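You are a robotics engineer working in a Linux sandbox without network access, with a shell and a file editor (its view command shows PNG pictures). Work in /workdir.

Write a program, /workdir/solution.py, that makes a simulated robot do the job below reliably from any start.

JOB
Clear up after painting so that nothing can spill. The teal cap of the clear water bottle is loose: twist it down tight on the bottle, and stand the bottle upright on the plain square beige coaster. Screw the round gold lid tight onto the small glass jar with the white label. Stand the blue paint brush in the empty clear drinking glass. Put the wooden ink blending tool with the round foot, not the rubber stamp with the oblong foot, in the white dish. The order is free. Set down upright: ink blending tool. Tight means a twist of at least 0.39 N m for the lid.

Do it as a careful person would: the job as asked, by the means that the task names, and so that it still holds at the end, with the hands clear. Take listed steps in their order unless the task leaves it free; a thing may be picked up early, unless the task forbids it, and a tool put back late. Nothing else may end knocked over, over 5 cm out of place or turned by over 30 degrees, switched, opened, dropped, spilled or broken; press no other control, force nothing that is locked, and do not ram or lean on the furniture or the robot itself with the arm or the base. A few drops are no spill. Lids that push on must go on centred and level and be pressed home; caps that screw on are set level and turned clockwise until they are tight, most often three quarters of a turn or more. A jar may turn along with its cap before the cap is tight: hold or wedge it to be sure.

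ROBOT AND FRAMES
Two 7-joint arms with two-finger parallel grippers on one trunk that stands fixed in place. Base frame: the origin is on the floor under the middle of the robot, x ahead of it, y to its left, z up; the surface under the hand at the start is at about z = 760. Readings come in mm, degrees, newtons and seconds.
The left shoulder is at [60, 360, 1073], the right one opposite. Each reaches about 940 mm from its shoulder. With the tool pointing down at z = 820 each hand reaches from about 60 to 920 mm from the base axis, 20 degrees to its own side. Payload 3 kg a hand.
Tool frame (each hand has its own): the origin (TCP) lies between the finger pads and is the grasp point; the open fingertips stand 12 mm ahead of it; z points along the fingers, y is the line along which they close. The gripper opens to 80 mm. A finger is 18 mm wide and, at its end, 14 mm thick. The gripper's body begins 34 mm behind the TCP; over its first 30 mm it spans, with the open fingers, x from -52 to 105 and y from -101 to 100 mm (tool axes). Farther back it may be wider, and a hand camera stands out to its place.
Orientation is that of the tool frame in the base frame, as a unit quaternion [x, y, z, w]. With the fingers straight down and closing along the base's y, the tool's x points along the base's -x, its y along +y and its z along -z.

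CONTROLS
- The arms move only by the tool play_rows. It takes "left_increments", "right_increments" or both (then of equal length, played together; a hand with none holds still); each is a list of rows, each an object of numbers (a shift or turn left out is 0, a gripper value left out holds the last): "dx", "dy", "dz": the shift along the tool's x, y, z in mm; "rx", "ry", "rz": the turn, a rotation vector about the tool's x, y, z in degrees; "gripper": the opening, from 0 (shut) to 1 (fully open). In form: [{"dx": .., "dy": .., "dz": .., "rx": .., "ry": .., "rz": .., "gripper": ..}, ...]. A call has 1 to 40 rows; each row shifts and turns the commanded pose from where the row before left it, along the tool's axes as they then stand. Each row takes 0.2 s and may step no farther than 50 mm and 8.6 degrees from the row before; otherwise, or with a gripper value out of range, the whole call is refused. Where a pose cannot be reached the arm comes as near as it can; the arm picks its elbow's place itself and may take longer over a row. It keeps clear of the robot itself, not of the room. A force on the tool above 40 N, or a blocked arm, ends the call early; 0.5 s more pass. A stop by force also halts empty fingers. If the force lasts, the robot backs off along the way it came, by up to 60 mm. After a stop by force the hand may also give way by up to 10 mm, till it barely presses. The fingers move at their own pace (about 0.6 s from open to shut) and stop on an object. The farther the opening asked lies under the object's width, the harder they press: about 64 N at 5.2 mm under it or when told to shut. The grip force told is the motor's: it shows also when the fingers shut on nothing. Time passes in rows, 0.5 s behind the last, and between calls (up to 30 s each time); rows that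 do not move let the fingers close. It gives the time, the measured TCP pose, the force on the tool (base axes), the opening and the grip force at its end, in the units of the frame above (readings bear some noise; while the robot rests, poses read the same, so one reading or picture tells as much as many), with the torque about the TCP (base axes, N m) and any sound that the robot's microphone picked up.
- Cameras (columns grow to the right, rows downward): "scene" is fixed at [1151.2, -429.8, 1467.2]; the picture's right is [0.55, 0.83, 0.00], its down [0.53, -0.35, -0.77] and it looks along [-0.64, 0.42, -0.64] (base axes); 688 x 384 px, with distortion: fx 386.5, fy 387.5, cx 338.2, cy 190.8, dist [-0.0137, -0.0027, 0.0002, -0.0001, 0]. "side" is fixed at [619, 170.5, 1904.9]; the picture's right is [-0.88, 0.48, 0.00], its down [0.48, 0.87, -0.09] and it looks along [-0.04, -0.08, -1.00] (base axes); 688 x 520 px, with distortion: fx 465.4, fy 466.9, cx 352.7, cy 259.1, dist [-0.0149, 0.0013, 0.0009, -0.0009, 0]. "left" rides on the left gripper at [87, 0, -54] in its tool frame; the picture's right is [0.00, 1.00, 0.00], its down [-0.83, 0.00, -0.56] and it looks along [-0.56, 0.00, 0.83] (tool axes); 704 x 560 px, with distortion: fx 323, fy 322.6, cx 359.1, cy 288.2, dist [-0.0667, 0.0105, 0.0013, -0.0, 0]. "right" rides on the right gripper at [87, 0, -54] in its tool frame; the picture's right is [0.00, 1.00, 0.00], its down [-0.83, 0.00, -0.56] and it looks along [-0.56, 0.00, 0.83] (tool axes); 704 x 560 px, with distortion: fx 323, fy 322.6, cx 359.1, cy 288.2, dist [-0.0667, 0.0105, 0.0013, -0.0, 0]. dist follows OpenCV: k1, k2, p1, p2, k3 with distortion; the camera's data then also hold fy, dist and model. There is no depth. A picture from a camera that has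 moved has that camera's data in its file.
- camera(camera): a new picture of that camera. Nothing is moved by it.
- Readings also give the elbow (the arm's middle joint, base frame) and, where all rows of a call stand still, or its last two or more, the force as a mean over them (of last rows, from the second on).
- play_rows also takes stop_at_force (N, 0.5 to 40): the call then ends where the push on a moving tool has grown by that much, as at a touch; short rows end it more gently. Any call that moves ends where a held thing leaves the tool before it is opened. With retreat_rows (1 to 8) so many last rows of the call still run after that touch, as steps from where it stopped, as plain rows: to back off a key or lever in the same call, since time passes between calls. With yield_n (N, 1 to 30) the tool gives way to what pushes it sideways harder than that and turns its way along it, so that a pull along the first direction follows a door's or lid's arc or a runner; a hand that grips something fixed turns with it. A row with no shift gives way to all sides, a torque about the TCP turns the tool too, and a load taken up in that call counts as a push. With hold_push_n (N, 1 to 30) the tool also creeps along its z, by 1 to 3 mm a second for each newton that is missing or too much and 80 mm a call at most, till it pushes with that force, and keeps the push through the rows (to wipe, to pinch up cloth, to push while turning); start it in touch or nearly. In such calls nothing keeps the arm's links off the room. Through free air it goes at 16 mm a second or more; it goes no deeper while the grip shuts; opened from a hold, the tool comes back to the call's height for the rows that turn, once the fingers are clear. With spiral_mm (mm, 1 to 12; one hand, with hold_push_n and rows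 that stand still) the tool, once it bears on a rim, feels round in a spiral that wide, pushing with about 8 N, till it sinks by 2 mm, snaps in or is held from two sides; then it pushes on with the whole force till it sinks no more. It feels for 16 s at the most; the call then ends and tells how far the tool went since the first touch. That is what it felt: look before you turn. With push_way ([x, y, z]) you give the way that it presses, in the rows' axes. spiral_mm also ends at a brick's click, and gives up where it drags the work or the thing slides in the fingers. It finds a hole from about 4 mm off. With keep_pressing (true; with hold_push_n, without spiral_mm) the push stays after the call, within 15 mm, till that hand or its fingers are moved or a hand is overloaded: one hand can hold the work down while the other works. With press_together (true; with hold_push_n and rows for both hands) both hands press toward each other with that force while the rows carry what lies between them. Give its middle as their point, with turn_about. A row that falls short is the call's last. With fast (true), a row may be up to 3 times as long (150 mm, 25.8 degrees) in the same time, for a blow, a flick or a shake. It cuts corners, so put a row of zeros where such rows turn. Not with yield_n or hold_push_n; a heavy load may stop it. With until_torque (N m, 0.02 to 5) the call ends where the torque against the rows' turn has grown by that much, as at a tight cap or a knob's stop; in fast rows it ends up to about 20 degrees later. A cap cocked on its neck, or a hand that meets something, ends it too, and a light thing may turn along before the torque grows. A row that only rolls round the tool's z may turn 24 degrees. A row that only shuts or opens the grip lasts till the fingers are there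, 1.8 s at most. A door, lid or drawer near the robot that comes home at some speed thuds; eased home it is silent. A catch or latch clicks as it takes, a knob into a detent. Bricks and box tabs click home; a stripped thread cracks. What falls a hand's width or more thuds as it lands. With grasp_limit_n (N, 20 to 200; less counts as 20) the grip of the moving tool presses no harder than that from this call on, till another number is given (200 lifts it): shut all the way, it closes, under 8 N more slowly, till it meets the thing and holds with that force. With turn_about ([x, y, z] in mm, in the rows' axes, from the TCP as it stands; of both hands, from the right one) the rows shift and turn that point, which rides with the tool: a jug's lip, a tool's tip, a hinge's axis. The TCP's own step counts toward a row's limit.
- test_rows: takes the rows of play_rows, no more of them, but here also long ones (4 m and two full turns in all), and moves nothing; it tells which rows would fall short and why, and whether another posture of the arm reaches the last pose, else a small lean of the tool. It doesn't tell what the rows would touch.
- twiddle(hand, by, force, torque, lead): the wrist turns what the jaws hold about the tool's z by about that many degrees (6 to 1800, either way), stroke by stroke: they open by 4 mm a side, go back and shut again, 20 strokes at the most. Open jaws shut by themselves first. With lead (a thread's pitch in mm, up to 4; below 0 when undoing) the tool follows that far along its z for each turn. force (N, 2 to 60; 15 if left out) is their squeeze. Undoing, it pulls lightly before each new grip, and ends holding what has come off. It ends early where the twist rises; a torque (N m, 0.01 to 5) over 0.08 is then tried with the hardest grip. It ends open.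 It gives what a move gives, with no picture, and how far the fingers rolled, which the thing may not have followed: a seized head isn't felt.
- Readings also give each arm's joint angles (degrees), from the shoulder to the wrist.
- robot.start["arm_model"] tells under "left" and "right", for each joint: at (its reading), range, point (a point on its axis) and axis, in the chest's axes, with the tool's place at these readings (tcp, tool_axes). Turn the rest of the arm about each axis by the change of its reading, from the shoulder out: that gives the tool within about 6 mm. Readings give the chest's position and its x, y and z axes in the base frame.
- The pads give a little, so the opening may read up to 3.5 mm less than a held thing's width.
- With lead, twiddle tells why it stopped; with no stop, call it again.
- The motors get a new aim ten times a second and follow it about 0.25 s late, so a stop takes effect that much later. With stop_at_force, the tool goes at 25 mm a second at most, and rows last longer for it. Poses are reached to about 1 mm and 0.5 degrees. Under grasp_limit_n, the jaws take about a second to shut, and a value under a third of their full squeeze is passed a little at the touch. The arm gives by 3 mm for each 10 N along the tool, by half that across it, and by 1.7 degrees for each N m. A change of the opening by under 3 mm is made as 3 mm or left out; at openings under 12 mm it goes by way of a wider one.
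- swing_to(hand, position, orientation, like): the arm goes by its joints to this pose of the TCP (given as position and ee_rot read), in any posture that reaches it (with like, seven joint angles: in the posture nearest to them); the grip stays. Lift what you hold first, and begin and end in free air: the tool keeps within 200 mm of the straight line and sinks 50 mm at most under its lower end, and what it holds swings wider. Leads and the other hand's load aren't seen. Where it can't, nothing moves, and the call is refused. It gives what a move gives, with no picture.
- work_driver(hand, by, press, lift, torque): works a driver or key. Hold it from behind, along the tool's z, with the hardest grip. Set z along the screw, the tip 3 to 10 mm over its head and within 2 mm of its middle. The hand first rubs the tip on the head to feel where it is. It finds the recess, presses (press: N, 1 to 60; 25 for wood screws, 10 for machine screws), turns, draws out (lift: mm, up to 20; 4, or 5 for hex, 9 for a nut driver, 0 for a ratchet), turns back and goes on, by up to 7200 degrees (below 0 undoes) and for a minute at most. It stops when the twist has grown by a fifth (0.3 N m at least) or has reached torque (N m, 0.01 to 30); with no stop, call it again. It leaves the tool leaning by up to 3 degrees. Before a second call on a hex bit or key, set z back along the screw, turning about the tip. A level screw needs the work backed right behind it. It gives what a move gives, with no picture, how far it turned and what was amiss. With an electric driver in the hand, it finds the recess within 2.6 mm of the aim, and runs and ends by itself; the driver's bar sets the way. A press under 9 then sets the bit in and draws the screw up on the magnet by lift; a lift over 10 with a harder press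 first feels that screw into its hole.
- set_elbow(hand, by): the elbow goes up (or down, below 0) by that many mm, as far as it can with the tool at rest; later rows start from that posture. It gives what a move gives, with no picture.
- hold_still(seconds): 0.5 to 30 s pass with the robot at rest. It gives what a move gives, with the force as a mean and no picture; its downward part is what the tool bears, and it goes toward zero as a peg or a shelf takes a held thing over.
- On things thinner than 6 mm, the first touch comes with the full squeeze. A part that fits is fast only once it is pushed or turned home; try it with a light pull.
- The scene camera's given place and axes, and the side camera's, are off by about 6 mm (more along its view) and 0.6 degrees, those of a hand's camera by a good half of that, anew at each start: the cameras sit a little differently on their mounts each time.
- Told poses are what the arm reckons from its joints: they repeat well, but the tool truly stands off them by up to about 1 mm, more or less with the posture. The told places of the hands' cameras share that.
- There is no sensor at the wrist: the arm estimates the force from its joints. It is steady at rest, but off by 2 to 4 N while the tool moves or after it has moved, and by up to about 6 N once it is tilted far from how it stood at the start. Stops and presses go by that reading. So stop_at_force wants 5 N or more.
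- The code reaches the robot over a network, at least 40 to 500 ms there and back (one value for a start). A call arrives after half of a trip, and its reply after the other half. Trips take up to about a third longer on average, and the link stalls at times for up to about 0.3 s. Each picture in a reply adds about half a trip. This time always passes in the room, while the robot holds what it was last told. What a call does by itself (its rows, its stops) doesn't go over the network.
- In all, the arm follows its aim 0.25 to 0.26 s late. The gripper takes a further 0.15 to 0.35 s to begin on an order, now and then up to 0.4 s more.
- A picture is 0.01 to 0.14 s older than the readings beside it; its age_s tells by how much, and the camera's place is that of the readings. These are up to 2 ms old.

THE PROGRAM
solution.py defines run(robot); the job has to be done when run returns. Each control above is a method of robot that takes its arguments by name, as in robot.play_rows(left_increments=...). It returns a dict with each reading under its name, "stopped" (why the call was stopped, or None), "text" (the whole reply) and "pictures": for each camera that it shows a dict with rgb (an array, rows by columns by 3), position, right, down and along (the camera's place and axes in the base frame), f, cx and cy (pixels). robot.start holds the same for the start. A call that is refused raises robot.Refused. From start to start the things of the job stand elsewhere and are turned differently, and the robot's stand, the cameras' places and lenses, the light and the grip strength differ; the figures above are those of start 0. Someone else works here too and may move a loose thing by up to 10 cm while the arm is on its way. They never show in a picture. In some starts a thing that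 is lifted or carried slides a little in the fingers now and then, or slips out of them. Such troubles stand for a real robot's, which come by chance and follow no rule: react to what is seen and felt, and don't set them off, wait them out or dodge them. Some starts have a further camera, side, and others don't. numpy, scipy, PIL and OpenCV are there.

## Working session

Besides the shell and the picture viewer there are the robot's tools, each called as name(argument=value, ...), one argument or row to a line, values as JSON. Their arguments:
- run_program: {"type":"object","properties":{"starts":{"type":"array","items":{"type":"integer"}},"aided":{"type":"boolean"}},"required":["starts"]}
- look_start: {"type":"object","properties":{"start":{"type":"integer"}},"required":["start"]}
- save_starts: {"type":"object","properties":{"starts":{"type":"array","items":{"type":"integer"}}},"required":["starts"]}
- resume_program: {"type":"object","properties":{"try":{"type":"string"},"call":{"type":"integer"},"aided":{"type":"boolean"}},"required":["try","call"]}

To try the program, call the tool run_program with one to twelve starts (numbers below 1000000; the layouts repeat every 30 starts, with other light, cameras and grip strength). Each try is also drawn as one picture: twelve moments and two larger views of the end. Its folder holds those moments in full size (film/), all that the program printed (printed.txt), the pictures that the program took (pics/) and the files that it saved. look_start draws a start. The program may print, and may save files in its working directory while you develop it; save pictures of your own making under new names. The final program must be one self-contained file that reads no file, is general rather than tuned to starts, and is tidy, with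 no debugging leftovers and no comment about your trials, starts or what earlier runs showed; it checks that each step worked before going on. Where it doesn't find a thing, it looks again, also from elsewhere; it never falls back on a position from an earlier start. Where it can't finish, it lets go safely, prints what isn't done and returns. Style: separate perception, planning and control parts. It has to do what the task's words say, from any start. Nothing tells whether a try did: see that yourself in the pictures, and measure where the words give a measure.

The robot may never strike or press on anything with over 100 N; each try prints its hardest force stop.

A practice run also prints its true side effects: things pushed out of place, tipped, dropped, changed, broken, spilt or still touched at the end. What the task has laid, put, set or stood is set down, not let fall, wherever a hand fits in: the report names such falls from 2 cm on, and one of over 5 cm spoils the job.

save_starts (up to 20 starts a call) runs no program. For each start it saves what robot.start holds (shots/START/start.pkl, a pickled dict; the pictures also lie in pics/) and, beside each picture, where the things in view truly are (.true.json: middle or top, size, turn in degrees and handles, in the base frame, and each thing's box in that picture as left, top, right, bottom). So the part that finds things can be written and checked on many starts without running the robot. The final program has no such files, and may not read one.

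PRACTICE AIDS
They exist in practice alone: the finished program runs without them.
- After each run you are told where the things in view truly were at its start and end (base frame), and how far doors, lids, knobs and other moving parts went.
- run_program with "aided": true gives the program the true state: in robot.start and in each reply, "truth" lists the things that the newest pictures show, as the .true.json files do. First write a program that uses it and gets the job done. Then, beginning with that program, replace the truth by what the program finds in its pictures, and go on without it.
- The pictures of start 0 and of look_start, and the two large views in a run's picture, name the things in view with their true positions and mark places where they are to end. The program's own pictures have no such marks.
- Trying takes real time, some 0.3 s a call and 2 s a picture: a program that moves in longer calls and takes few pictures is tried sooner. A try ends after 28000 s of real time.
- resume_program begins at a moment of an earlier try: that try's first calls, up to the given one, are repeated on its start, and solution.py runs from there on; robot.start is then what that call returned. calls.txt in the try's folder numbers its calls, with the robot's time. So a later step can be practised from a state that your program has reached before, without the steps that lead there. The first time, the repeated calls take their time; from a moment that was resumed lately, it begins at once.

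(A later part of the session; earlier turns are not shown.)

run_program(
  starts=[72,78,82,83,85,74,63,65,67,75,79,80],
  aided=true,
)

```text
start 72: the program ran to its end; ended at 599 s after 246 calls; force stops 0; side effects: none; picture: runs/018_start72/film.png
truly, at the start (base frame, mm): water bottle middle [783.0, -87.0, 844.0], turned -179.0 degrees; chipboard blank middle [613.0, 47.0, 762.0], turned -167.0 degrees; clip jar middle [643.0, -295.0, 804.0], turned 9.0 degrees; paint brush middle [772.0, -326.0, 764.0], turned 90.0 degrees; water jar top [728.0, 115.0, 769.0], turned -62.0 degrees; ink blending tool middle [784.0, 7.0, 795.0], turned 31.0 degrees; sponge dish middle [638.0, 255.0, 776.0], turned -116.0 degrees; lid middle [620.0, -220.0, 767.0], turned -90.0 degrees; lid middle [783.0, -87.0, 926.0], turned -179.0 degrees; brush water glass middle [728.0, 115.0, 810.0], turned -62.0 degrees; washi tape roll middle [850.0, -470.0, 767.0], turned -90.0 degrees
truly, at the end (base frame, mm): water bottle middle [613.0, 47.0, 848.0], turned 180.0 degrees; chipboard blank middle [613.0, 47.0, 762.0], turned -167.0 degrees; clip jar middle [645.0, -291.0, 804.0], turned -5.0 degrees; paint brush middle [752.0, 111.0, 857.0], turned 171.0 degrees; water jar top [728.0, 115.0, 769.0], turned -62.0 degrees; ink blending tool middle [637.0, 255.0, 799.0], turned 31.0 degrees; sponge dish middle [638.0, 255.0, 776.0], turned -116.0 degrees; lid middle [613.0, 47.0, 927.0], turned -90.0 degrees; brush water glass middle [728.0, 115.0, 810.0], turned -62.0 degrees; lid middle [645.0, -291.0, 844.0], turned 42.0 degrees; sponge middle [795.0, 395.0, 776.0]; rubber stamp middle [840.0, 10.0, 792.0], turned -90.0 degrees; label print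 button middle [912.0, 490.0, 822.0], slid to -0.0 (shut 0.0, open 2.0); ink pad lid middle [840.0, 110.0, 776.0], turned -90.0 degrees; ink pad middle [840.0, 110.0, 768.0], turned -90.0 degrees
truly, parts that move: label print button slides from 0 (shut) to 2 (open) mm: -0 at the start, -0 to -0 on the way, -0 at the end; hutch drawer slides from 0 (shut) to 164 (open) mm: 0 at the start, 0 to 0 on the way, 0 at the end
Looking again, because something is in the hand's way.
The job is done.

start 78: the program ran to its end; ended at 472 s after 198 calls; force stops 0; side effects: none; picture: runs/018_start78/film.png
truly, at the start (base frame, mm): water bottle middle [584.0, 66.0, 844.0], turned 23.0 degrees; chipboard blank middle [636.0, 238.0, 762.0], turned -167.0 degrees; clip jar middle [491.0, -264.0, 804.0], turned 118.0 degrees; paint brush middle [662.0, -89.0, 764.0], turned 13.0 degrees; water jar top [585.0, 387.0, 769.0], turned -41.0 degrees; ink blending tool middle [589.0, -3.0, 795.0], turned -8.0 degrees; sponge dish middle [549.0, 564.0, 776.0], turned 122.0 degrees; lid middle [584.0, 66.0, 926.0], turned 23.0 degrees; brush water glass middle [585.0, 387.0, 810.0], turned -41.0 degrees; lid middle [570.0, -170.0, 767.0], turned -90.0 degrees; ink pad lid middle [790.0, 270.0, 776.0], turned -90.0 degrees; ink pad middle [790.0, 270.0, 768.0], turned -90.0 degrees; sponge middle [745.0, 445.0, 776.0]; ink pad lid middle [790.0, 160.0, 776.0], turned -90.0 degrees; ink pad middle [790.0, 160.0, 768.0], turned -90.0 degrees
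truly, at the end (base frame, mm): water bottle middle [638.0, 239.0, 848.0], turned 13.0 degrees; chipboard blank middle [636.0, 238.0, 762.0], turned -167.0 degrees; clip jar middle [489.0, -262.0, 804.0], turned 104.0 degrees; paint brush middle [573.0, 365.0, 857.0], turned 65.0 degrees; water jar top [585.0, 387.0, 769.0], turned -41.0 degrees; ink blending tool middle [548.0, 563.0, 799.0], turned -8.0 degrees; sponge dish middle [549.0, 564.0, 776.0], turned 122.0 degrees; lid middle [638.0, 239.0, 927.0], turned 103.0 degrees; brush water glass middle [585.0, 387.0, 810.0], turned -41.0 degrees; sponge middle [745.0, 445.0, 776.0]; lid middle [489.0, -262.0, 844.0], turned -178.0 degrees; label print button middle [862.0, 540.0, 822.0], slid to -0.0 (shut 0.0, open 2.0); rubber stamp middle [790.0, 60.0, 792.0], turned -90.0 degrees; ink pad lid middle [790.0, 270.0, 776.0], turned -90.0 degrees; label printer middle [868.0, 540.0, 790.0], turned -90.0 degrees; ink pad lid middle [790.0, 160.0, 776.0], turned -90.0 degrees
truly, parts that move: label print button slides from 0 (shut) to 2 (open) mm: -0 at the start, -0 to -0 on the way, -0 at the end; top desk drawer slides from 0 (shut) to 400 (open) mm: 0 at the start, 0 to 0 on the way, 0 at the end
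The job is done.

start 82: the program ran to its end; ended at 550 s after 214 calls; force stops 0; side effects: none; picture: runs/018_start82/film.png
truly, at the start (base frame, mm): water bottle middle [519.0, 54.0, 844.0], turned 87.0 degrees; chipboard blank middle [525.0, 152.0, 762.0], turned 93.0 degrees; clip jar middle [596.0, -148.0, 804.0], turned 5.0 degrees; paint brush middle [701.0, -69.0, 764.0], turned -100.0 degrees; water jar top [675.0, 202.0, 769.0], turned 141.0 degrees; ink blending tool middle [469.0, -215.0, 795.0], turned -177.0 degrees; sponge dish middle [515.0, 338.0, 776.0], turned 109.0 degrees; lid middle [519.0, 54.0, 926.0], turned 87.0 degrees; brush water glass middle [675.0, 202.0, 810.0], turned 141.0 degrees; lid middle [570.0, -220.0, 767.0], turned -90.0 degrees
truly, at the end (base frame, mm): water bottle middle [525.0, 151.0, 848.0], turned 76.0 degrees; chipboard blank middle [525.0, 152.0, 762.0], turned 93.0 degrees; clip jar middle [598.0, -148.0, 804.0], turned -4.0 degrees; paint brush middle [672.0, 177.0, 856.0], turned 84.0 degrees; water jar top [675.0, 202.0, 769.0], turned 141.0 degrees; ink blending tool middle [514.0, 338.0, 799.0], turned -177.0 degrees; sponge dish middle [515.0, 338.0, 776.0], turned 109.0 degrees; lid middle [525.0, 151.0, 927.0], turned 168.0 degrees; lid middle [598.0, -148.0, 844.0], turned -175.0 degrees; sponge middle [745.0, 395.0, 776.0]; label print button middle [862.0, 490.0, 822.0], slid to -0.0 (shut 0.0, open 2.0); rubber stamp middle [790.0, 10.0, 792.0], turned -90.0 degrees; brush water glass middle [675.0, 202.0, 810.0], turned 141.0 degrees; ink pad lid middle [790.0, 110.0, 776.0], turned -90.0 degrees; ink pad middle [790.0, 110.0, 768.0], turned -90.0 degrees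; label printer middle [868.0, 490.0, 790.0], turned -90.0 degrees
truly, parts that move: label print button slides from 0 (shut) to 2 (open) mm: -0 at the start, -0 to -0 on the way, -0 at the end; top desk drawer slides from 0 (shut) to 400 (open) mm: 0 at the start, 0 to 0 on the way, 0 at the end; spray bottle trigger turns from 0 (shut) to 20 (open) degrees: -0 at the start, -0 to -0 on the way, -0 at the end
The job is done.

start 83: the program ran to its end; ended at 432 s after 199 calls; force stops 0; side effects: none; picture: runs/018_start83/film.png
truly, at the start (base frame, mm): water bottle middle [573.0, 40.0, 844.0], turned -97.0 degrees; chipboard blank middle [598.0, 138.0, 762.0], turned 5.0 degrees; clip jar middle [435.0, -134.0, 804.0], turned -150.0 degrees; paint brush middle [583.0, -236.0, 764.0], turned -102.0 degrees; water jar top [626.0, 266.0, 769.0], turned 104.0 degrees; ink blending tool middle [447.0, 91.0, 795.0], turned 79.0 degrees; sponge dish middle [485.0, 382.0, 776.0], turned -59.0 degrees; brush water glass middle [626.0, 266.0, 810.0], turned 104.0 degrees; lid middle [573.0, 40.0, 926.0], turned -97.0 degrees; sponge middle [695.0, 445.0, 776.0]; ink pad lid middle [740.0, 270.0, 776.0], turned -90.0 degrees; ink pad middle [740.0, 270.0, 768.0], turned -90.0 degrees; lid middle [520.0, -170.0, 767.0], turned -90.0 degrees; ink pad lid middle [740.0, 160.0, 776.0], turned -90.0 degrees; label print button middle [812.0, 540.0, 822.0], slid to -0.0 (shut 0.0, open 2.0); ink pad middle [740.0, 160.0, 768.0], turned -90.0 degrees
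truly, at the end (base frame, mm): water bottle middle [596.0, 136.0, 848.0], turned -105.0 degrees; chipboard blank middle [598.0, 138.0, 762.0], turned 5.0 degrees; clip jar middle [433.0, -131.0, 804.0], turned -176.0 degrees; paint brush middle [603.0, 255.0, 856.0], turned 23.0 degrees; water jar top [626.0, 266.0, 769.0], turned 104.0 degrees; ink blending tool middle [482.0, 382.0, 799.0], turned 79.0 degrees; sponge dish middle [485.0, 382.0, 776.0], turned -59.0 degrees; lid middle [596.0, 136.0, 927.0], turned -12.0 degrees; lid middle [433.0, -131.0, 844.0], turned 89.0 degrees; sponge middle [695.0, 445.0, 776.0]; label print button middle [812.0, 540.0, 822.0], slid to -0.0 (shut 0.0, open 2.0); rubber stamp middle [740.0, 60.0, 792.0], turned -90.0 degrees; brush water glass middle [626.0, 266.0, 810.0], turned 104.0 degrees; spray bottle trigger middle [975.0, 577.0, 985.0], turned to -0.0 degrees (shut 0.0, open 20.0); label printer middle [818.0, 540.0, 790.0], turned -90.0 degrees; chipboard divider middle [815.0, -84.0, 761.0], turned -88.0 degrees
truly, parts that move: label print button slides from 0 (shut) to 2 (open) mm: -0 at the start, -0 to -0 on the way, -0 at the end; spray bottle trigger turns from 0 (shut) to 20 (open) degrees: -0 at the start, -0 to -0 on the way, -0 at the end; top desk drawer slides from 0 (shut) to 400 (open) mm: 0 at the start, 0 to 0 on the way, 0 at the end
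The job is done.

start 85: the program ran to its end; ended at 551 s after 235 calls; force stops 0; side effects: none; picture: runs/018_start85/film.png
truly, at the start (base frame, mm): water bottle middle [688.0, -167.0, 844.0], turned -151.0 degrees; chipboard blank middle [485.0, 52.0, 762.0], turned -179.0 degrees; clip jar middle [571.0, -60.0, 804.0], turned 66.0 degrees; paint brush middle [643.0, -398.0, 764.0], turned 60.0 degrees; water jar top [639.0, 253.0, 769.0], turned -148.0 degrees; ink blending tool middle [649.0, 31.0, 795.0], turned -113.0 degrees; sponge dish middle [464.0, 283.0, 776.0], turned 103.0 degrees; brush water glass middle [639.0, 253.0, 810.0], turned -148.0 degrees; lid middle [688.0, -167.0, 926.0], turned -151.0 degrees; ink pad lid middle [740.0, 110.0, 776.0], turned -90.0 degrees; ink pad lid middle [740.0, 220.0, 776.0], turned -90.0 degrees; ink pad middle [740.0, 110.0, 768.0], turned -90.0 degrees; ink pad middle [740.0, 220.0, 768.0], turned -90.0 degrees; rubber stamp middle [740.0, 10.0, 792.0], turned -90.0 degrees; lid middle [520.0, -220.0, 767.0], turned -90.0 degrees; sponge middle [695.0, 395.0, 776.0]
truly, at the end (base frame, mm): water bottle middle [486.0, 52.0, 848.0], turned -155.0 degrees; chipboard blank middle [485.0, 52.0, 762.0], turned -179.0 degrees; clip jar middle [571.0, -61.0, 804.0], turned 55.0 degrees; paint brush middle [664.0, 255.0, 857.0], turned -177.0 degrees; water jar top [639.0, 253.0, 769.0], turned -148.0 degrees; ink blending tool middle [464.0, 283.0, 799.0], turned -112.0 degrees; sponge dish middle [464.0, 283.0, 776.0], turned 103.0 degrees; lid middle [486.0, 52.0, 927.0], turned -65.0 degrees; lid middle [571.0, -61.0, 844.0], turned 135.0 degrees; label print button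 middle [812.0, 490.0, 822.0], slid to -0.0 (shut 0.0, open 2.0); sponge middle [695.0, 395.0, 776.0]; rubber stamp middle [740.0, 10.0, 792.0], turned -90.0 degrees; spray bottle trigger middle [975.0, 527.0, 985.0], turned to -0.0 degrees (shut 0.0, open 20.0); brush water glass middle [639.0, 253.0, 810.0], turned -148.0 degrees; ink pad lid middle [740.0, 110.0, 776.0], turned -90.0 degrees; label printer middle [818.0, 490.0, 790.0], turned -90.0 degrees
truly, parts that move: label print button slides from 0 (shut) to 2 (open) mm: -0 at the start, -0 to -0 on the way, -0 at the end; spray bottle trigger turns from 0 (shut) to 20 (open) degrees: -0 at the start, -0 to -0 on the way, -0 at the end; top desk drawer slides from 0 (shut) to 400 (open) mm: 0 at the start, 0 to 0 on the way, 0 at the end; stapler arm turns from 0 (shut) to 9 (open) degrees: -0 at the start, -0 to -0 on the way, -0 at the end; hutch drawer slides from 0 (shut) to 164 (open) mm: 0 at the start, 0 to 0 on the way, 0 at the end
The job is done.

start 74: the program ran to its end; ended at 572 s after 249 calls; force stops 0; side effects: none; picture: runs/018_start74/film.png
truly, at the start (base frame, mm): water bottle middle [625.0, 56.0, 844.0], turned 9.0 degrees; chipboard blank middle [521.0, 78.0, 762.0], turned 103.0 degrees; clip jar middle [692.0, -159.0, 804.0], turned 115.0 degrees; paint brush middle [696.0, -327.0, 764.0], turned -61.0 degrees; water jar top [675.0, 278.0, 769.0], turned 139.0 degrees; ink blending tool middle [500.0, -270.0, 795.0], turned 100.0 degrees; sponge dish middle [505.0, 385.0, 776.0], turned 157.0 degrees; lid middle [625.0, 56.0, 926.0], turned 9.0 degrees; lid middle [570.0, -220.0, 767.0], turned -90.0 degrees; brush water glass middle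 [675.0, 278.0, 810.0], turned 139.0 degrees
truly, at the end (base frame, mm): water bottle middle [522.0, 74.0, 848.0], turned -19.0 degrees; chipboard blank middle [521.0, 78.0, 762.0], turned 103.0 degrees; clip jar middle [694.0, -155.0, 804.0], turned 104.0 degrees; paint brush middle [684.0, 255.0, 857.0], turned 114.0 degrees; water jar top [675.0, 278.0, 769.0], turned 139.0 degrees; ink blending tool middle [502.0, 387.0, 799.0], turned 99.0 degrees; sponge dish middle [505.0, 385.0, 776.0], turned 157.0 degrees; lid middle [522.0, 74.0, 927.0], turned 71.0 degrees; lid middle [694.0, -155.0, 844.0], turned 114.0 degrees; sponge middle [745.0, 395.0, 776.0]; brush water glass middle [675.0, 278.0, 810.0], turned 139.0 degrees; rubber stamp middle [790.0, 10.0, 792.0], turned -90.0 degrees; label print button middle [862.0, 490.0, 822.0], slid to -0.0 (shut 0.0, open 2.0); ink pad lid middle [790.0, 110.0, 776.0], turned -90.0 degrees; ink pad middle [790.0, 110.0, 768.0], turned -90.0 degrees; label printer middle [868.0, 490.0, 790.0], turned -90.0 degrees
truly, parts that move: label print button slides from 0 (shut) to 2 (open) mm: -0 at the start, -0 to -0 on the way, -0 at the end; top desk drawer slides from 0 (shut) to 400 (open) mm: 0 at the start, 0 to 0 on the way, 0 at the end; hutch drawer slides from 0 (shut) to 164 (open) mm: 0 at the start, 0 to 0 on the way, 0 at the end
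The job is done.

start 63: the program ran to its end; ended at 472 s after 196 calls; force stops 0; side effects: none; picture: runs/018_start63/film.png
truly, at the start (base frame, mm): water bottle middle [641.0, -21.0, 844.0], turned -68.0 degrees; chipboard blank middle [451.0, 62.0, 762.0], turned 27.0 degrees; clip jar middle [612.0, -242.0, 804.0], turned -101.0 degrees; paint brush middle [728.0, -113.0, 764.0], turned 176.0 degrees; water jar top [597.0, 91.0, 769.0], turned 36.0 degrees; ink blending tool middle [565.0, -153.0, 795.0], turned -84.0 degrees; sponge dish middle [543.0, 246.0, 776.0], turned -39.0 degrees; lid middle [641.0, -21.0, 926.0], turned -68.0 degrees; brush water glass middle [597.0, 91.0, 810.0], turned 36.0 degrees; lid middle [520.0, -270.0, 767.0], turned -90.0 degrees; ink pad lid middle [740.0, 170.0, 776.0], turned -90.0 degrees; ink pad middle [740.0, 170.0, 768.0], turned -90.0 degrees; sponge middle [695.0, 345.0, 776.0]; ink pad lid middle [740.0, 60.0, 776.0], turned -90.0 degrees; ink pad middle [740.0, 60.0, 768.0], turned -90.0 degrees
truly, at the end (base frame, mm): water bottle middle [452.0, 61.0, 848.0], turned -70.0 degrees; chipboard blank middle [451.0, 62.0, 762.0], turned 26.0 degrees; clip jar middle [612.0, -242.0, 804.0], turned -106.0 degrees; paint brush middle [606.0, 67.0, 857.0], turned 114.0 degrees; water jar top [597.0, 91.0, 769.0], turned 36.0 degrees; ink blending tool middle [543.0, 246.0, 799.0], turned -90.0 degrees; sponge dish middle [543.0, 246.0, 776.0], turned -39.0 degrees; lid middle [452.0, 61.0, 927.0], turned 20.0 degrees; lid middle [612.0, -242.0, 844.0], turned 126.0 degrees; brush water glass middle [597.0, 91.0, 810.0], turned 36.0 degrees; label print button middle [812.0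, 440.0, 822.0], slid to -0.0 (shut 0.0, open 2.0); rubber stamp middle [740.0, -40.0, 792.0], turned -90.0 degrees; spray bottle trigger middle [975.0, 477.0, 985.0], turned to -0.0 degrees (shut 0.0, open 20.0); sponge middle [695.0, 345.0, 776.0]; ink pad lid middle [740.0, 60.0, 776.0], turned -90.0 degrees; ink pad middle [740.0, 60.0, 768.0], turned -90.0 degrees
truly, parts that move: label print button slides from 0 (shut) to 2 (open) mm: -0 at the start, -0 to -0 on the way, -0 at the end; spray bottle trigger turns from 0 (shut) to 20 (open) degrees: -0 at the start, -0 to -0 on the way, -0 at the end; stapler arm turns from 0 (shut) to 9 (open) degrees: -0 at the start, -0 to -0 on the way, -0 at the end
The job is done.

start 65: the program ran to its end; ended at 714 s after 379 calls; force stops 0; side effects: none; picture: runs/018_start65/film.png
truly, at the start (base frame, mm): water bottle middle [684.0, -122.0, 844.0], turned 49.0 degrees; chipboard blank middle [564.0, 305.0, 762.0], turned -163.0 degrees; clip jar middle [642.0, -23.0, 804.0], turned -151.0 degrees; paint brush middle [648.0, -360.0, 764.0], turned -31.0 degrees; water jar top [607.0, 85.0, 769.0], turned 80.0 degrees; ink blending tool middle [592.0, -253.0, 795.0], turned 70.0 degrees; sponge dish middle [438.0, 396.0, 776.0], turned -85.0 degrees; lid middle [684.0, -122.0, 926.0], turned 49.0 degrees; lid middle [520.0, -220.0, 767.0], turned -90.0 degrees; brush water glass middle [607.0, 85.0, 810.0], turned 80.0 degrees; ink pad lid middle [740.0, 220.0, 776.0], turned -90.0 degrees; ink pad middle [740.0, 220.0, 768.0], turned -90.0 degrees; ink pad lid middle [740.0, 110.0, 776.0], turned -90.0 degrees; sponge middle [695.0, 395.0, 776.0]; ink pad middle [740.0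, 110.0, 768.0], turned -90.0 degrees; rubber stamp middle [740.0, 10.0, 792.0], turned -90.0 degrees
truly, at the end (base frame, mm): water bottle middle [564.0, 304.0, 848.0], turned 45.0 degrees; chipboard blank middle [564.0, 305.0, 762.0], turned -163.0 degrees; clip jar middle [642.0, -21.0, 804.0], turned -158.0 degrees; paint brush middle [613.0, 109.0, 857.0], turned -109.0 degrees; water jar top [607.0, 85.0, 769.0], turned 80.0 degrees; ink blending tool middle [437.0, 396.0, 799.0], turned 70.0 degrees; sponge dish middle [438.0, 396.0, 776.0], turned -85.0 degrees; lid middle [642.0, -21.0, 844.0], turned 132.0 degrees; label print button middle [812.0, 490.0, 822.0], slid to -0.0 (shut 0.0, open 2.0); lid middle [564.0, 304.0, 927.0], turned 135.0 degrees; spray bottle trigger middle [975.0, 527.0, 985.0], turned to -0.0 degrees (shut 0.0, open 20.0); rubber stamp middle [740.0, 10.0, 792.0], turned -90.0 degrees; label printer middle [818.0, 490.0, 790.0], turned -90.0 degrees; sponge middle [695.0, 395.0, 776.0]; brush water glass middle [607.0, 85.0, 810.0], turned 80.0 degrees; ink pad lid middle [740.0, 110.0, 776.0], turned -90.0 degrees
truly, parts that move: label print button slides from 0 (shut) to 2 (open) mm: -0 at the start, -0 to -0 on the way, -0 at the end; spray bottle trigger turns from 0 (shut) to 20 (open) degrees: -0 at the start, -0 to -0 on the way, -0 at the end; top desk drawer slides from 0 (shut) to 400 (open) mm: 0 at the start, 0 to 0 on the way, 0 at the end; stapler arm turns from 0 (shut) to 9 (open) degrees: -0 at the start, -0 to -0 on the way, -0 at the end; hutch drawer slides from 0 (shut) to 164 (open) mm: 0 at the start, 0 to 0 on the way, 0 at the end
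Looking again, because the coaster is not found.
Looking again, because the coaster is not found.
Looking again, because the coaster is not found.
Looking again, because the coaster is not found.
Not done: the bottle does not stand on the coaster.

start 67: the program ran to its end; ended at 506 s after 228 calls; force stops 0; side effects: none; picture: runs/018_start67/film.png
truly, at the start (base frame, mm): water bottle middle [530.0, 82.0, 844.0], turned -173.0 degrees; chipboard blank middle [483.0, 318.0, 762.0], turned -57.0 degrees; clip jar middle [583.0, -26.0, 804.0], turned -151.0 degrees; paint brush middle [555.0, -300.0, 764.0], turned -55.0 degrees; water jar top [653.0, 225.0, 769.0], turned -102.0 degrees; ink blending tool middle [423.0, 13.0, 795.0], turned -12.0 degrees; sponge dish middle [506.0, 489.0, 776.0], turned -40.0 degrees; lid middle [530.0, 82.0, 926.0], turned -173.0 degrees; lid middle [520.0, -170.0, 767.0], turned -90.0 degrees; brush water glass middle [653.0, 225.0, 810.0], turned -102.0 degrees; ink pad lid middle [740.0, 270.0, 776.0], turned -90.0 degrees; ink pad middle [740.0, 270.0, 768.0], turned -90.0 degrees; sponge middle [695.0, 445.0, 776.0]; ink pad lid middle [740.0, 160.0, 776.0], turned -90.0 degrees; ink pad middle [740.0, 160.0, 768.0], turned -90.0 degrees; rubber stamp middle [740.0, 60.0, 792.0], turned -90.0 degrees
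truly, at the end (base frame, mm): water bottle middle [486.0, 318.0, 848.0], turned -176.0 degrees; chipboard blank middle [483.0, 318.0, 762.0], turned -57.0 degrees; clip jar middle [584.0, -23.0, 804.0], turned -165.0 degrees; paint brush middle [649.0, 200.0, 856.0], turned 82.0 degrees; water jar top [653.0, 225.0, 769.0], turned -102.0 degrees; ink blending tool middle [506.0, 489.0, 799.0], turned -13.0 degrees; sponge dish middle [506.0, 489.0, 776.0], turned -39.0 degrees; lid middle [486.0, 318.0, 927.0], turned -85.0 degrees; lid middle [584.0, -23.0, 844.0], turned 96.0 degrees; sponge middle [695.0, 445.0, 776.0]; label print button middle [812.0, 540.0, 822.0], slid to -0.0 (shut 0.0, open 2.0); rubber stamp middle [740.0, 60.0, 792.0], turned -90.0 degrees; brush water glass middle [653.0, 225.0, 810.0], turned -102.0 degrees; label printer middle [818.0, 540.0, 790.0], turned -90.0 degrees; chipboard divider middle [815.0, -84.0, 761.0], turned -88.0 degrees; ink pad lid middle [740.0, 270.0, 776.0], turned -90.0 degrees
truly, parts that move: label print button slides from 0 (shut) to 2 (open) mm: -0 at the start, -0 to -0 on the way, -0 at the end; top desk drawer slides from 0 (shut) to 400 (open) mm: 0 at the start, 0 to 0 on the way, 0 at the end; stapler arm turns from 0 (shut) to 9 (open) degrees: -0 at the start, -0 to -0 on the way, -0 at the end; spray bottle trigger turns from 0 (shut) to 20 (open) degrees: -0 at the start, -0 to -0 on the way, -0 at the end
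The job is done.

start 75: the program did not end by itself; ended at 244 s after 114 calls; force stops 0; side effects: none; picture: runs/018_start75/film.png
truly, at the start (base frame, mm): water bottle middle [617.0, 62.0, 844.0], turned 46.0 degrees; chipboard blank middle [435.0, 212.0, 762.0], turned 1.0 degrees; clip jar middle [643.0, -223.0, 804.0], turned -176.0 degrees; paint brush middle [784.0, -12.0, 764.0], turned 5.0 degrees; water jar top [621.0, 230.0, 769.0], turned -77.0 degrees; ink blending tool middle [519.0, 103.0, 795.0], turned 180.0 degrees; sponge dish middle [492.0, 564.0, 776.0], turned -99.0 degrees; lid middle [617.0, 62.0, 926.0], turned 46.0 degrees; brush water glass middle [621.0, 230.0, 810.0], turned -77.0 degrees; tape dispenser middle [1040.0, -200.0, 1048.0], turned -10.0 degrees; lid middle [520.0, -170.0, 767.0], turned -90.0 degrees; stapler arm middle [1041.0, -70.0, 1053.0], turned to -0.0 degrees (shut 0.0, open 9.0); chipboard divider middle [815.0, -194.0, 761.0], turned -90.0 degrees; chipboard divider middle [815.0, -84.0, 761.0], turned -88.0 degrees; rubber stamp middle [740.0, 60.0, 792.0], turned -90.0 degrees; stapler middle [1040.0, -70.0, 1028.0], turned 5.0 degrees
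truly, at the end (base frame, mm): water bottle middle [435.0, 211.0, 848.0], turned 44.0 degrees; chipboard blank middle [435.0, 212.0, 762.0], turned 1.0 degrees; clip jar middle [643.0, -223.0, 804.0], turned -176.0 degrees; paint brush middle [784.0, -12.0, 764.0], turned 5.0 degrees; water jar top [621.0, 230.0, 769.0], turned -77.0 degrees; ink blending tool middle [490.0, 563.0, 799.0], turned 180.0 degrees; sponge dish middle [492.0, 564.0, 776.0], turned -99.0 degrees; label print button middle [812.0, 540.0, 822.0], slid to -0.0 (shut 0.0, open 2.0); sponge middle [695.0, 445.0, 776.0]; spray bottle trigger middle [975.0, 577.0, 985.0], turned to -0.0 degrees (shut 0.0, open 20.0); rubber stamp middle [740.0, 60.0, 792.0], turned -90.0 degrees; label printer middle [818.0, 540.0, 790.0], turned -90.0 degrees; chipboard divider middle [815.0, -84.0, 761.0], turned -88.0 degrees; stapler arm middle [1041.0, -70.0, 1053.0], turned to -0.0 degrees (shut 0.0, open 9.0); spray bottle middle [975.0, 540.0, 895.0], turned -90.0 degrees; chipboard divider middle [815.0, -194.0, 761.0], turned -90.0 degrees
truly, parts that move: stapler arm turns from 0 (shut) to 9 (open) degrees: -0 at the start, -0 to -0 on the way, -0 at the end; label print button slides from 0 (shut) to 2 (open) mm: -0 at the start, -0 to -0 on the way, -0 at the end; spray bottle trigger turns from 0 (shut) to 20 (open) degrees: -0 at the start, -0 to -0 on the way, -0 at the end

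start 79: the program ran to its end; ended at 659 s after 255 calls; force stops 0; side effects: none; picture: runs/018_start79/film.png
truly, at the start (base frame, mm): water bottle middle [730.0, 7.0, 844.0], turned -59.0 degrees; chipboard blank middle [578.0, 31.0, 762.0], turned 26.0 degrees; clip jar middle [538.0, -264.0, 804.0], turned -118.0 degrees; paint brush middle [748.0, -319.0, 764.0], turned 108.0 degrees; water jar top [709.0, -118.0, 769.0], turned -80.0 degrees; ink blending tool middle [574.0, -54.0, 795.0], turned 5.0 degrees; sponge dish middle [661.0, 473.0, 776.0], turned -170.0 degrees; lid middle [730.0, 7.0, 926.0], turned -59.0 degrees; lid middle [620.0, -270.0, 767.0], turned -90.0 degrees; brush water glass middle [709.0, -118.0, 810.0], turned -80.0 degrees
truly, at the end (base frame, mm): water bottle middle [578.0, 30.0, 848.0], turned -62.0 degrees; chipboard blank middle [578.0, 31.0, 762.0], turned 26.0 degrees; clip jar middle [540.0, -260.0, 804.0], turned -134.0 degrees; paint brush middle [716.0, -94.0, 856.0], turned -106.0 degrees; water jar top [709.0, -118.0, 769.0], turned -80.0 degrees; ink blending tool middle [659.0, 473.0, 799.0], turned -17.0 degrees; sponge dish middle [661.0, 473.0, 776.0], turned -170.0 degrees; lid middle [578.0, 30.0, 927.0], turned 35.0 degrees; brush water glass middle [709.0, -118.0, 810.0], turned -80.0 degrees; lid middle [540.0, -260.0, 844.0], turned 140.0 degrees; sponge middle [795.0, 345.0, 776.0]; rubber stamp middle [840.0, -40.0, 792.0], turned -90.0 degrees; label print button middle [912.0, 440.0, 822.0], slid to -0.0 (shut 0.0, open 2.0); ink pad lid middle [840.0, 60.0, 776.0], turned -90.0 degrees; ink pad middle [840.0, 60.0, 768.0], turned -90.0 degrees
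truly, parts that move: label print button slides from 0 (shut) to 2 (open) mm: -0 at the start, -0 to -0 on the way, -0 at the end; top desk drawer slides from 0 (shut) to 400 (open) mm: 0 at the start, 0 to 0 on the way, 0 at the end; middle desk drawer slides from 0 (shut) to 400 (open) mm: 0 at the start, 0 to 0 on the way, 0 at the end; hutch drawer slides from 0 (shut) to 164 (open) mm: 0 at the start, 0 to 0 on the way, 0 at the end; spray bottle trigger turns from 0 (shut) to 20 (open) degrees: -0 at the start, -0 to -0 on the way, -0 at the end
Looking again, because a move was stopped: stopped in row 29 (left hand): the held thing left the tool; the commanded pose is now the measured one.
Looking again, because the fallen tool is no longer seen where it was.
Looking again, because the tool had to be stood up.
The job is done.

start 80: the program ran to its end; ended at 455 s after 199 calls; force stops 0; side effects: none; picture: runs/018_start80/film.png
truly, at the start (base frame, mm): water bottle middle [662.0, 6.0, 844.0], turned -16.0 degrees; chipboard blank middle [589.0, 190.0, 762.0], turned -8.0 degrees; clip jar middle [575.0, -352.0, 804.0], turned 15.0 degrees; paint brush middle [711.0, -302.0, 764.0], turned -117.0 degrees; water jar top [744.0, 190.0, 769.0], turned -46.0 degrees; ink blending tool middle [713.0, -141.0, 795.0], turned -82.0 degrees; sponge dish middle [617.0, 352.0, 776.0], turned -106.0 degrees; lid middle [662.0, 6.0, 926.0], turned -16.0 degrees; brush water glass middle [744.0, 190.0, 810.0], turned -46.0 degrees; lid middle [620.0, -270.0, 767.0], turned -90.0 degrees; sponge middle [795.0, 345.0, 776.0]; ink pad lid middle [840.0, 170.0, 776.0], turned -90.0 degrees; ink pad middle [840.0, 170.0, 768.0], turned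 -90.0 degrees; ink pad lid middle [840.0, 60.0, 776.0], turned -90.0 degrees; ink pad middle [840.0, 60.0, 768.0], turned -90.0 degrees
truly, at the end (base frame, mm): water bottle middle [590.0, 185.0, 848.0], turned -17.0 degrees; chipboard blank middle [589.0, 190.0, 762.0], turned -8.0 degrees; clip jar middle [577.0, -356.0, 804.0], turned -6.0 degrees; paint brush middle [752.0, 213.0, 857.0], turned -111.0 degrees; water jar top [744.0, 190.0, 769.0], turned -46.0 degrees; ink blending tool middle [614.0, 351.0, 799.0], turned -82.0 degrees; sponge dish middle [617.0, 352.0, 776.0], turned -106.0 degrees; lid middle [590.0, 185.0, 927.0], turned 73.0 degrees; sponge middle [795.0, 345.0, 776.0]; rubber stamp middle [840.0, -40.0, 792.0], turned -90.0 degrees; brush water glass middle [744.0, 190.0, 810.0], turned -46.0 degrees; label print button middle [912.0, 440.0, 822.0], slid to -0.0 (shut 0.0, open 2.0); ink pad lid middle [840.0, 60.0, 776.0], turned -90.0 degrees; lid middle [577.0, -356.0, 844.0], turned 63.0 degrees; ink pad middle [840.0, 60.0, 768.0], turned -90.0 degrees
truly, parts that move: label print button slides from 0 (shut) to 2 (open) mm: -0 at the start, -0 to -0 on the way, -0 at the end; stapler arm turns from 0 (shut) to 9 (open) degrees: -0 at the start, -0 to -0 on the way, -0 at the end
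The job is done.
```

```bash
cd /workdir; ls -la runs/018_start75 runs/018_start75/pics | head -70; cat runs/018_start75/printed.txt; tail -5 runs/018_start75/calls.txt; tail -12 runs/018_start75/log.txt | cut -c1-250; free -m; dmesg 2>/dev/null | tail
```

```text
runs/018_start75:
total 1484
drwxr-xr-x  4 agent agent    4096 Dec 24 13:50 .
drwxr-xr-x 61 agent agent    4096 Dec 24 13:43 ..
-rw-r--r--  1 agent agent    2234 Jan  1  1970 calls.txt
drwxr-xr-x  2 agent agent    4096 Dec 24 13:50 film
-rw-r--r--  1 agent agent 1397828 Jan  1  1970 film.png
-rw-r--r--  1 agent agent   11760 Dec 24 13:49 log.txt
drwxr-xr-x  2 agent agent    4096 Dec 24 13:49 pics
-rw-r--r--  1 agent agent       0 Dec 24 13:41 printed.txt
-rw-r--r--  1 agent agent   85013 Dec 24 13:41 solution.py

runs/018_start75/pics:
total 19192
drwxr-xr-x 2 agent agent   4096 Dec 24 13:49 .
drwxr-xr-x 4 agent agent   4096 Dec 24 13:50 ..
-rw-r--r-- 1 agent agent    261 Jan  1  1970 000_left.json
-rw-r--r-- 1 agent agent 455316 Jan  1  1970 000_left.png
-rw-r--r-- 1 agent agent    272 Jan  1  1970 000_right.json
-rw-r--r-- 1 agent agent 516098 Jan  1  1970 000_right.png
-rw-r--r-- 1 agent agent    274 Jan  1  1970 000_scene.json
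-rw-r--r-- 1 agent agent 351108 Jan  1  1970 000_scene.png
-rw-r--r-- 1 agent agent    276 Jan  1  1970 000_side.json
-rw-r--r-- 1 agent agent 502115 Jan  1  1970 000_side.png
-rw-r--r-- 1 agent agent    268 Jan  1  1970 002_left.json
-rw-r--r-- 1 agent agent 453228 Jan  1  1970 002_left.png
-rw-r--r-- 1 agent agent    267 Jan  1  1970 003_right.json
-rw-r--r-- 1 agent agent 501015 Jan  1  1970 003_right.png
-rw-r--r-- 1 agent agent    267 Jan  1  1970 006_left.json
-rw-r--r-- 1 agent agent 457992 Jan  1  1970 006_left.png
-rw-r--r-- 1 agent agent    272 Jan  1  1970 007_right.json
-rw-r--r-- 1 agent agent 509747 Jan  1  1970 007_right.png
-rw-r--r-- 1 agent agent    269 Jan  1  1970 009_left.json
-rw-r--r-- 1 agent agent 463200 Jan  1  1970 009_left.png
-rw-r--r-- 1 agent agent    264 Jan  1  1970 010_right.json
-rw-r--r-- 1 agent agent 505780 Jan  1  1970 010_right.png
-rw-r--r-- 1 agent agent    268 Jan  1  1970 018_left.json
-rw-r--r-- 1 agent agent 422202 Jan  1  1970 018_left.png
-rw-r--r-- 1 agent agent    269 Jan  1  1970 026_left.json
-rw-r--r-- 1 agent agent 425266 Jan  1  1970 026_left.png
-rw-r--r-- 1 agent agent    267 Jan  1  1970 035_left.json
-rw-r--r-- 1 agent agent 453652 Jan  1  1970 035_left.png
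-rw-r--r-- 1 agent agent    271 Jan  1  1970 036_right.json
-rw-r--r-- 1 agent agent 498312 Jan  1  1970 036_right.png
-rw-r--r-- 1 agent agent    268 Jan  1  1970 039_left.json
-rw-r--r-- 1 agent agent 455981 Jan  1  1970 039_left.png
-rw-r--r-- 1 agent agent    270 Jan  1  1970 040_right.json
-rw-r--r-- 1 agent agent 502365 Jan  1  1970 040_right.png
-rw-r--r-- 1 agent agent    269 Jan  1  1970 042_left.json
-rw-r--r-- 1 agent agent 460339 Jan  1  1970 042_left.png
-rw-r--r-- 1 agent agent    268 Jan  1  1970 043_right.json
-rw-r--r-- 1 agent agent 503601 Jan  1  1970 043_right.png
-rw-r--r-- 1 agent agent    270 Jan  1  1970 050_left.json
-rw-r--r-- 1 agent agent 465604 Jan  1  1970 050_left.png
-rw-r--r-- 1 agent agent    271 Jan  1  1970 064_right.json
-rw-r--r-- 1 agent agent 501932 Jan  1  1970 064_right.png
-rw-r--r-- 1 agent agent    275 Jan  1  1970 071_left.json
-rw-r--r-- 1 agent agent 481051 Jan  1  1970 071_left.png
-rw-r--r-- 1 agent agent    270 Jan  1  1970 098_left.json
-rw-r--r-- 1 agent agent 454590 Jan  1  1970 098_left.png
-rw-r--r-- 1 agent agent    268 Jan  1  1970 105_left.json
-rw-r--r-- 1 agent agent 434436 Jan  1  1970 105_left.png
-rw-r--r-- 1 agent agent    269 Jan  1  1970 113_left.json
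-rw-r--r-- 1 agent agent 462278 Jan  1  1970 113_left.png
-rw-r--r-- 1 agent agent    271 Jan  1  1970 114_right.json
-rw-r--r-- 1 agent agent 491927 Jan  1  1970 114_right.png
-rw-r--r-- 1 agent agent    267 Jan  1  1970 117_left.json
-rw-r--r-- 1 agent agent 464666 Jan  1  1970 117_left.png
-rw-r--r-- 1 agent agent    269 Jan  1  1970 118_right.json
-rw-r--r-- 1 agent agent 497274 Jan  1  1970 118_right.png
110 240.0 s camera
111 240.5 s camera
112 242.8 s play_rows
113 243.1 s camera
114 243.5 s camera
103 233s _views_from.travel  L[539.8 309.4 1058.8|180 5] F1 -0 -1 Tz-0.13/0.03 o79.6 R[540.6 -250.3 1058.4|180 4] F-0 -0 0 Tz0.03/-0.13 o80.0 
104 0s survey._views_from CAM 
105 0s survey._views_from CAM 
106 236s _views_from.travel  L[700.7 311.2 1059.8|180 5] F2 1 -1 Tz-0.11/0.00 o79.6 R[700.1 -249.8 1060.4|180 5] F-0 -0 1 Tz0.00/-0.11 o80.0 
107 0s survey._views_from CAM 
108 0s survey._views_from CAM 
109 240s _views_from.travel  L[539.3 509.5 1060.5|180 5] F4 -0 0 Tz0.03/0.03 o79.6 R[539.3 -51.0 1060.0|180 5] F1 -2 1 Tz0.03/0.03 o80.0 
110 0s survey._views_from CAM 
111 0s survey._views_from CAM 
112 243s _views_from.travel  L[699.8 511.5 1059.0|180 5] F1 2 -0 Tz-0.09/0.08 o79.6 R[699.9 -49.4 1059.6|180 5] F-1 -1 0 Tz0.08/-0.09 o80.0 
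113 0s survey._views_from CAM 
114 0s survey._views_from CAM 
               total        used        free      shared  buff/cache   available
Mem:            3984         344        3563          13         299        3639
Swap:              0           0           0
```

```bash
cd /workdir; ls -la --time-style=full-iso runs/015_start44 runs/018_start*/log.txt runs/018_start*/film.png; tail -4 runs/015_start44/calls.txt; tail -6 runs/015_start44/log.txt | cut -c1-250; cat runs/015_start44/printed.txt; ulimit -a; cat /sys/fs/cgroup/memory.max /sys/fs/cgroup/memory.events /sys/fs/cgroup/memory.peak 2>/dev/null; df -h /workdir /tmp; ps aux | head -30
```

```text
-rw-r--r-- 1 agent agent 1341795 1970-01-01 00:00:00.000000000 +0000 runs/018_start63/film.png
-rw-r--r-- 1 agent agent   22077 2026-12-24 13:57:35.384062399 +0000 runs/018_start63/log.txt
-rw-r--r-- 1 agent agent 1413774 1970-01-01 00:00:00.000000000 +0000 runs/018_start65/film.png
-rw-r--r-- 1 agent agent   38390 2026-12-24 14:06:24.077943739 +0000 runs/018_start65/log.txt
-rw-r--r-- 1 agent agent 1445680 1970-01-01 00:00:00.000000000 +0000 runs/018_start67/film.png
-rw-r--r-- 1 agent agent   24326 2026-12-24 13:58:31.297481959 +0000 runs/018_start67/log.txt
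-rw-r--r-- 1 agent agent 1468895 1970-01-01 00:00:00.000000000 +0000 runs/018_start72/film.png
-rw-r--r-- 1 agent agent   28087 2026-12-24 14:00:52.780069614 +0000 runs/018_start72/log.txt
-rw-r--r-- 1 agent agent 1455942 1970-01-01 00:00:00.000000000 +0000 runs/018_start74/film.png
-rw-r--r-- 1 agent agent   27960 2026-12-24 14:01:10.952070278 +0000 runs/018_start74/log.txt
-rw-r--r-- 1 agent agent 1397828 1970-01-01 00:00:00.000000000 +0000 runs/018_start75/film.png
-rw-r--r-- 1 agent agent   11760 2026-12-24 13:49:36.807484097 +0000 runs/018_start75/log.txt
-rw-r--r-- 1 agent agent 1468890 1970-01-01 00:00:00.000000000 +0000 runs/018_start78/film.png
-rw-r--r-- 1 agent agent   22030 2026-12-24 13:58:45.620641565 +0000 runs/018_start78/log.txt
-rw-r--r-- 1 agent agent 1380649 1970-01-01 00:00:00.000000000 +0000 runs/018_start79/film.png
-rw-r--r-- 1 agent agent   28225 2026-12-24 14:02:34.228073322 +0000 runs/018_start79/log.txt
-rw-r--r-- 1 agent agent 1387819 1970-01-01 00:00:00.000000000 +0000 runs/018_start80/film.png
-rw-r--r-- 1 agent agent   21852 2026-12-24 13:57:53.160063049 +0000 runs/018_start80/log.txt
-rw-r--r-- 1 agent agent 1455440 1970-01-01 00:00:00.000000000 +0000 runs/018_start82/film.png
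-rw-r--r-- 1 agent agent   23177 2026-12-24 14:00:07.180067947 +0000 runs/018_start82/log.txt
-rw-r--r-- 1 agent agent 1423907 1970-01-01 00:00:00.000000000 +0000 runs/018_start83/film.png
-rw-r--r-- 1 agent agent   22051 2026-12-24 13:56:45.500060576 +0000 runs/018_start83/log.txt
-rw-r--r-- 1 agent agent 1523185 1970-01-01 00:00:00.000000000 +0000 runs/018_start85/film.png
-rw-r--r-- 1 agent agent   26950 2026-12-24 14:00:05.204067875 +0000 runs/018_start85/log.txt

runs/015_start44:
total 1488
drwxr-xr-x  4 agent agent    4096 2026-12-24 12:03:31.531812262 +0000 .
drwxr-xr-x 61 agent agent    4096 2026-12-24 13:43:19.108031103 +0000 ..
-rw-r--r--  1 agent agent    1911 1970-01-01 00:00:00.000000000 +0000 calls.txt
drwxr-xr-x  2 agent agent    4096 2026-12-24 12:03:31.515812261 +0000 film
-rw-r--r--  1 agent agent 1401144 1970-01-01 00:00:00.000000000 +0000 film.png
-rw-r--r--  1 agent agent   10640 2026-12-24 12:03:11.839811542 +0000 log.txt
drwxr-xr-x  2 agent agent    4096 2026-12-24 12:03:11.813778833 +0000 pics
-rw-r--r--  1 agent agent     286 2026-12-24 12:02:27.095809907 +0000 printed.txt
-rw-r--r--  1 agent agent   79700 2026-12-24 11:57:29.359052154 +0000 solution.py
100 156.8 s play_rows
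101 157.1 s camera
102 157.5 s camera
103 159.9 s play_rows
  FIND dish 502.6 382.9 157.1 s0.63 err -2.4 -2.1
  FIND coaster 519.8 77.1 12.6 s0.82 err -1.2 -0.9
  SURVEY 6 bottle(624 56 s0.87 e1.1) brush(699 -328 479 s0.85 e2.9) glass(673 277 s0.61 e2.2) dish(503 383 s0.63 e3.1) coaster(520 77 s0.82 e1.5) jar(694 -158 s0.59 e2.4) lid(571 -220 s0.88 e1.4) stamp(789 10 s0.55 e1.3) 5s
100 157s _views_from.travel  L[539.2 109.7 1057.5|180 5] F-1 0 -0 Tz-0.05/-0.02 o80.1 J16 2 11 117 2 65 26 R[539.7 -450.5 1059.7|180 5] F-0 -0 -0 Tz-0.02/-0.05 o80.1 J-5 -7 -5 127 -1 64 -9 
101 0s survey._views_from CAM 
102 0s survey._views_from CAM 
Looking again, because a move was stopped: stopped in row 13 (left hand): the held thing left the tool; the commanded pose is now the measured one.
Looking again, because the tool has slipped.
Looking again, because a pose was not reached.
Looking again, because the tool is not found.
real-time non-blocking time  (microseconds, -R) unlimited
core file size              (blocks, -c) 0
data seg size               (kbytes, -d) unlimited
scheduling priority                 (-e) 0
file size                   (blocks, -f) unlimited
pending signals                     (-i) 15873
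max locked memory           (kbytes, -l) 8192
max memory size             (kbytes, -m) unlimited
open files                          (-n) 20000
pipe size                (512 bytes, -p) 8
POSIX message queues         (bytes, -q) 819200
real-time priority                  (-r) 0
stack size                  (kbytes, -s) 8192
cpu time                   (seconds, -t) unlimited
max user processes                  (-u) 15873
virtual memory              (kbytes, -v) unlimited
file locks                          (-x) unlimited
Filesystem      Size  Used Avail Use% Mounted on
/dev/vda        252G  3.8G   78G   5% /
/dev/vda        252G  3.8G   78G   5% /
USER       PID %CPU %MEM    VSZ   RSS TTY      STAT START   TIME COMMAND
root         1  0.3  0.3  66632 14284 ?        S<Ll 09:16   0:58 /process_api --firecracker-init --addr 0.0.0.0:2024 --max-ws-buffer-size 32768 --block-local-connections --log-vsock-port 5002 --control-vsock-port 5001 --listen-vsock-port 2024 --tcp-readiness-only --auth-required
root         2  0.0  0.0      0     0 ?        S    09:16   0:00 [kthreadd]
root         3  0.0  0.0      0     0 ?        S    09:16   0:00 [pool_workqueue_release]
root         4  0.0  0.0      0     0 ?        I<   09:16   0:00 [kworker/R-rcu_gp]
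root         5  0.0  0.0      0     0 ?        I<   09:16   0:00 [kworker/R-sync_wq]
root         6  0.0  0.0      0     0 ?        I<   09:16   0:00 [kworker/R-kvfree_rcu_reclaim]
root         7  0.0  0.0      0     0 ?        I<   09:16   0:00 [kworker/R-slub_flushwq]
root         8  0.0  0.0      0     0 ?        I<   09:16   0:00 [kworker/R-netns]
root        10  0.0  0.0      0     0 ?        I<   09:16   0:00 [kworker/0:0H-kblockd]
root        13  0.0  0.0      0     0 ?        I<   09:16   0:00 [kworker/R-mm_percpu_wq]
root        14  0.0  0.0      0     0 ?        S    09:16   0:00 [ksoftirqd/0]
root        15  0.0  0.0      0     0 ?        I    09:16   0:00 [rcu_preempt]
root        16  0.0  0.0      0     0 ?        S    09:16   0:00 [rcu_exp_par_gp_kthread_worker/0]
root        17  0.0  0.0      0     0 ?        S    09:16   0:00 [rcu_exp_gp_kthread_worker]
root        18  0.0  0.0      0     0 ?        S    09:16   0:00 [migration/0]
root        19  0.0  0.0      0     0 ?        I<   09:16   0:00 [kworker/R-vmap_drain]
root        20  0.0  0.0      0     0 ?        I<   09:16   0:00 [kworker/R-vmap_drain_helpers]
root        21  0.0  0.0      0     0 ?        S    09:16   0:00 [cpuhp/0]
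root        22  0.0  0.0      0     0 ?        S    09:16   0:00 [cpuhp/1]
root        23  0.0  0.0      0     0 ?        S    09:16   0:00 [migration/1]
root        24  0.0  0.0      0     0 ?        S    09:16   0:00 [ksoftirqd/1]
root        26  0.0  0.0      0     0 ?        I<   09:16   0:00 [kworker/1:0H-kblockd]
root        27  0.0  0.0      0     0 ?        S    09:16   0:00 [kdevtmpfs]
root        28  0.0  0.0      0     0 ?        I<   09:16   0:00 [kworker/R-inet_frag_wq]
root        29  0.0  0.0      0     0 ?        I    09:16   0:00 [rcu_tasks_kthread]
root        30  0.0  0.0      0     0 ?        I    09:16   0:00 [rcu_tasks_rude_kthread]
root        31  0.0  0.0      0     0 ?        I<   09:16   0:00 [kworker/R-cgroup_pidlist_destroy]
root        32  0.0  0.0      0     0 ?        S    09:16   0:00 [kauditd]
root        33  0.0  0.0      0     0 ?        S<   09:16   0:00 [pr/ttyS0]
```

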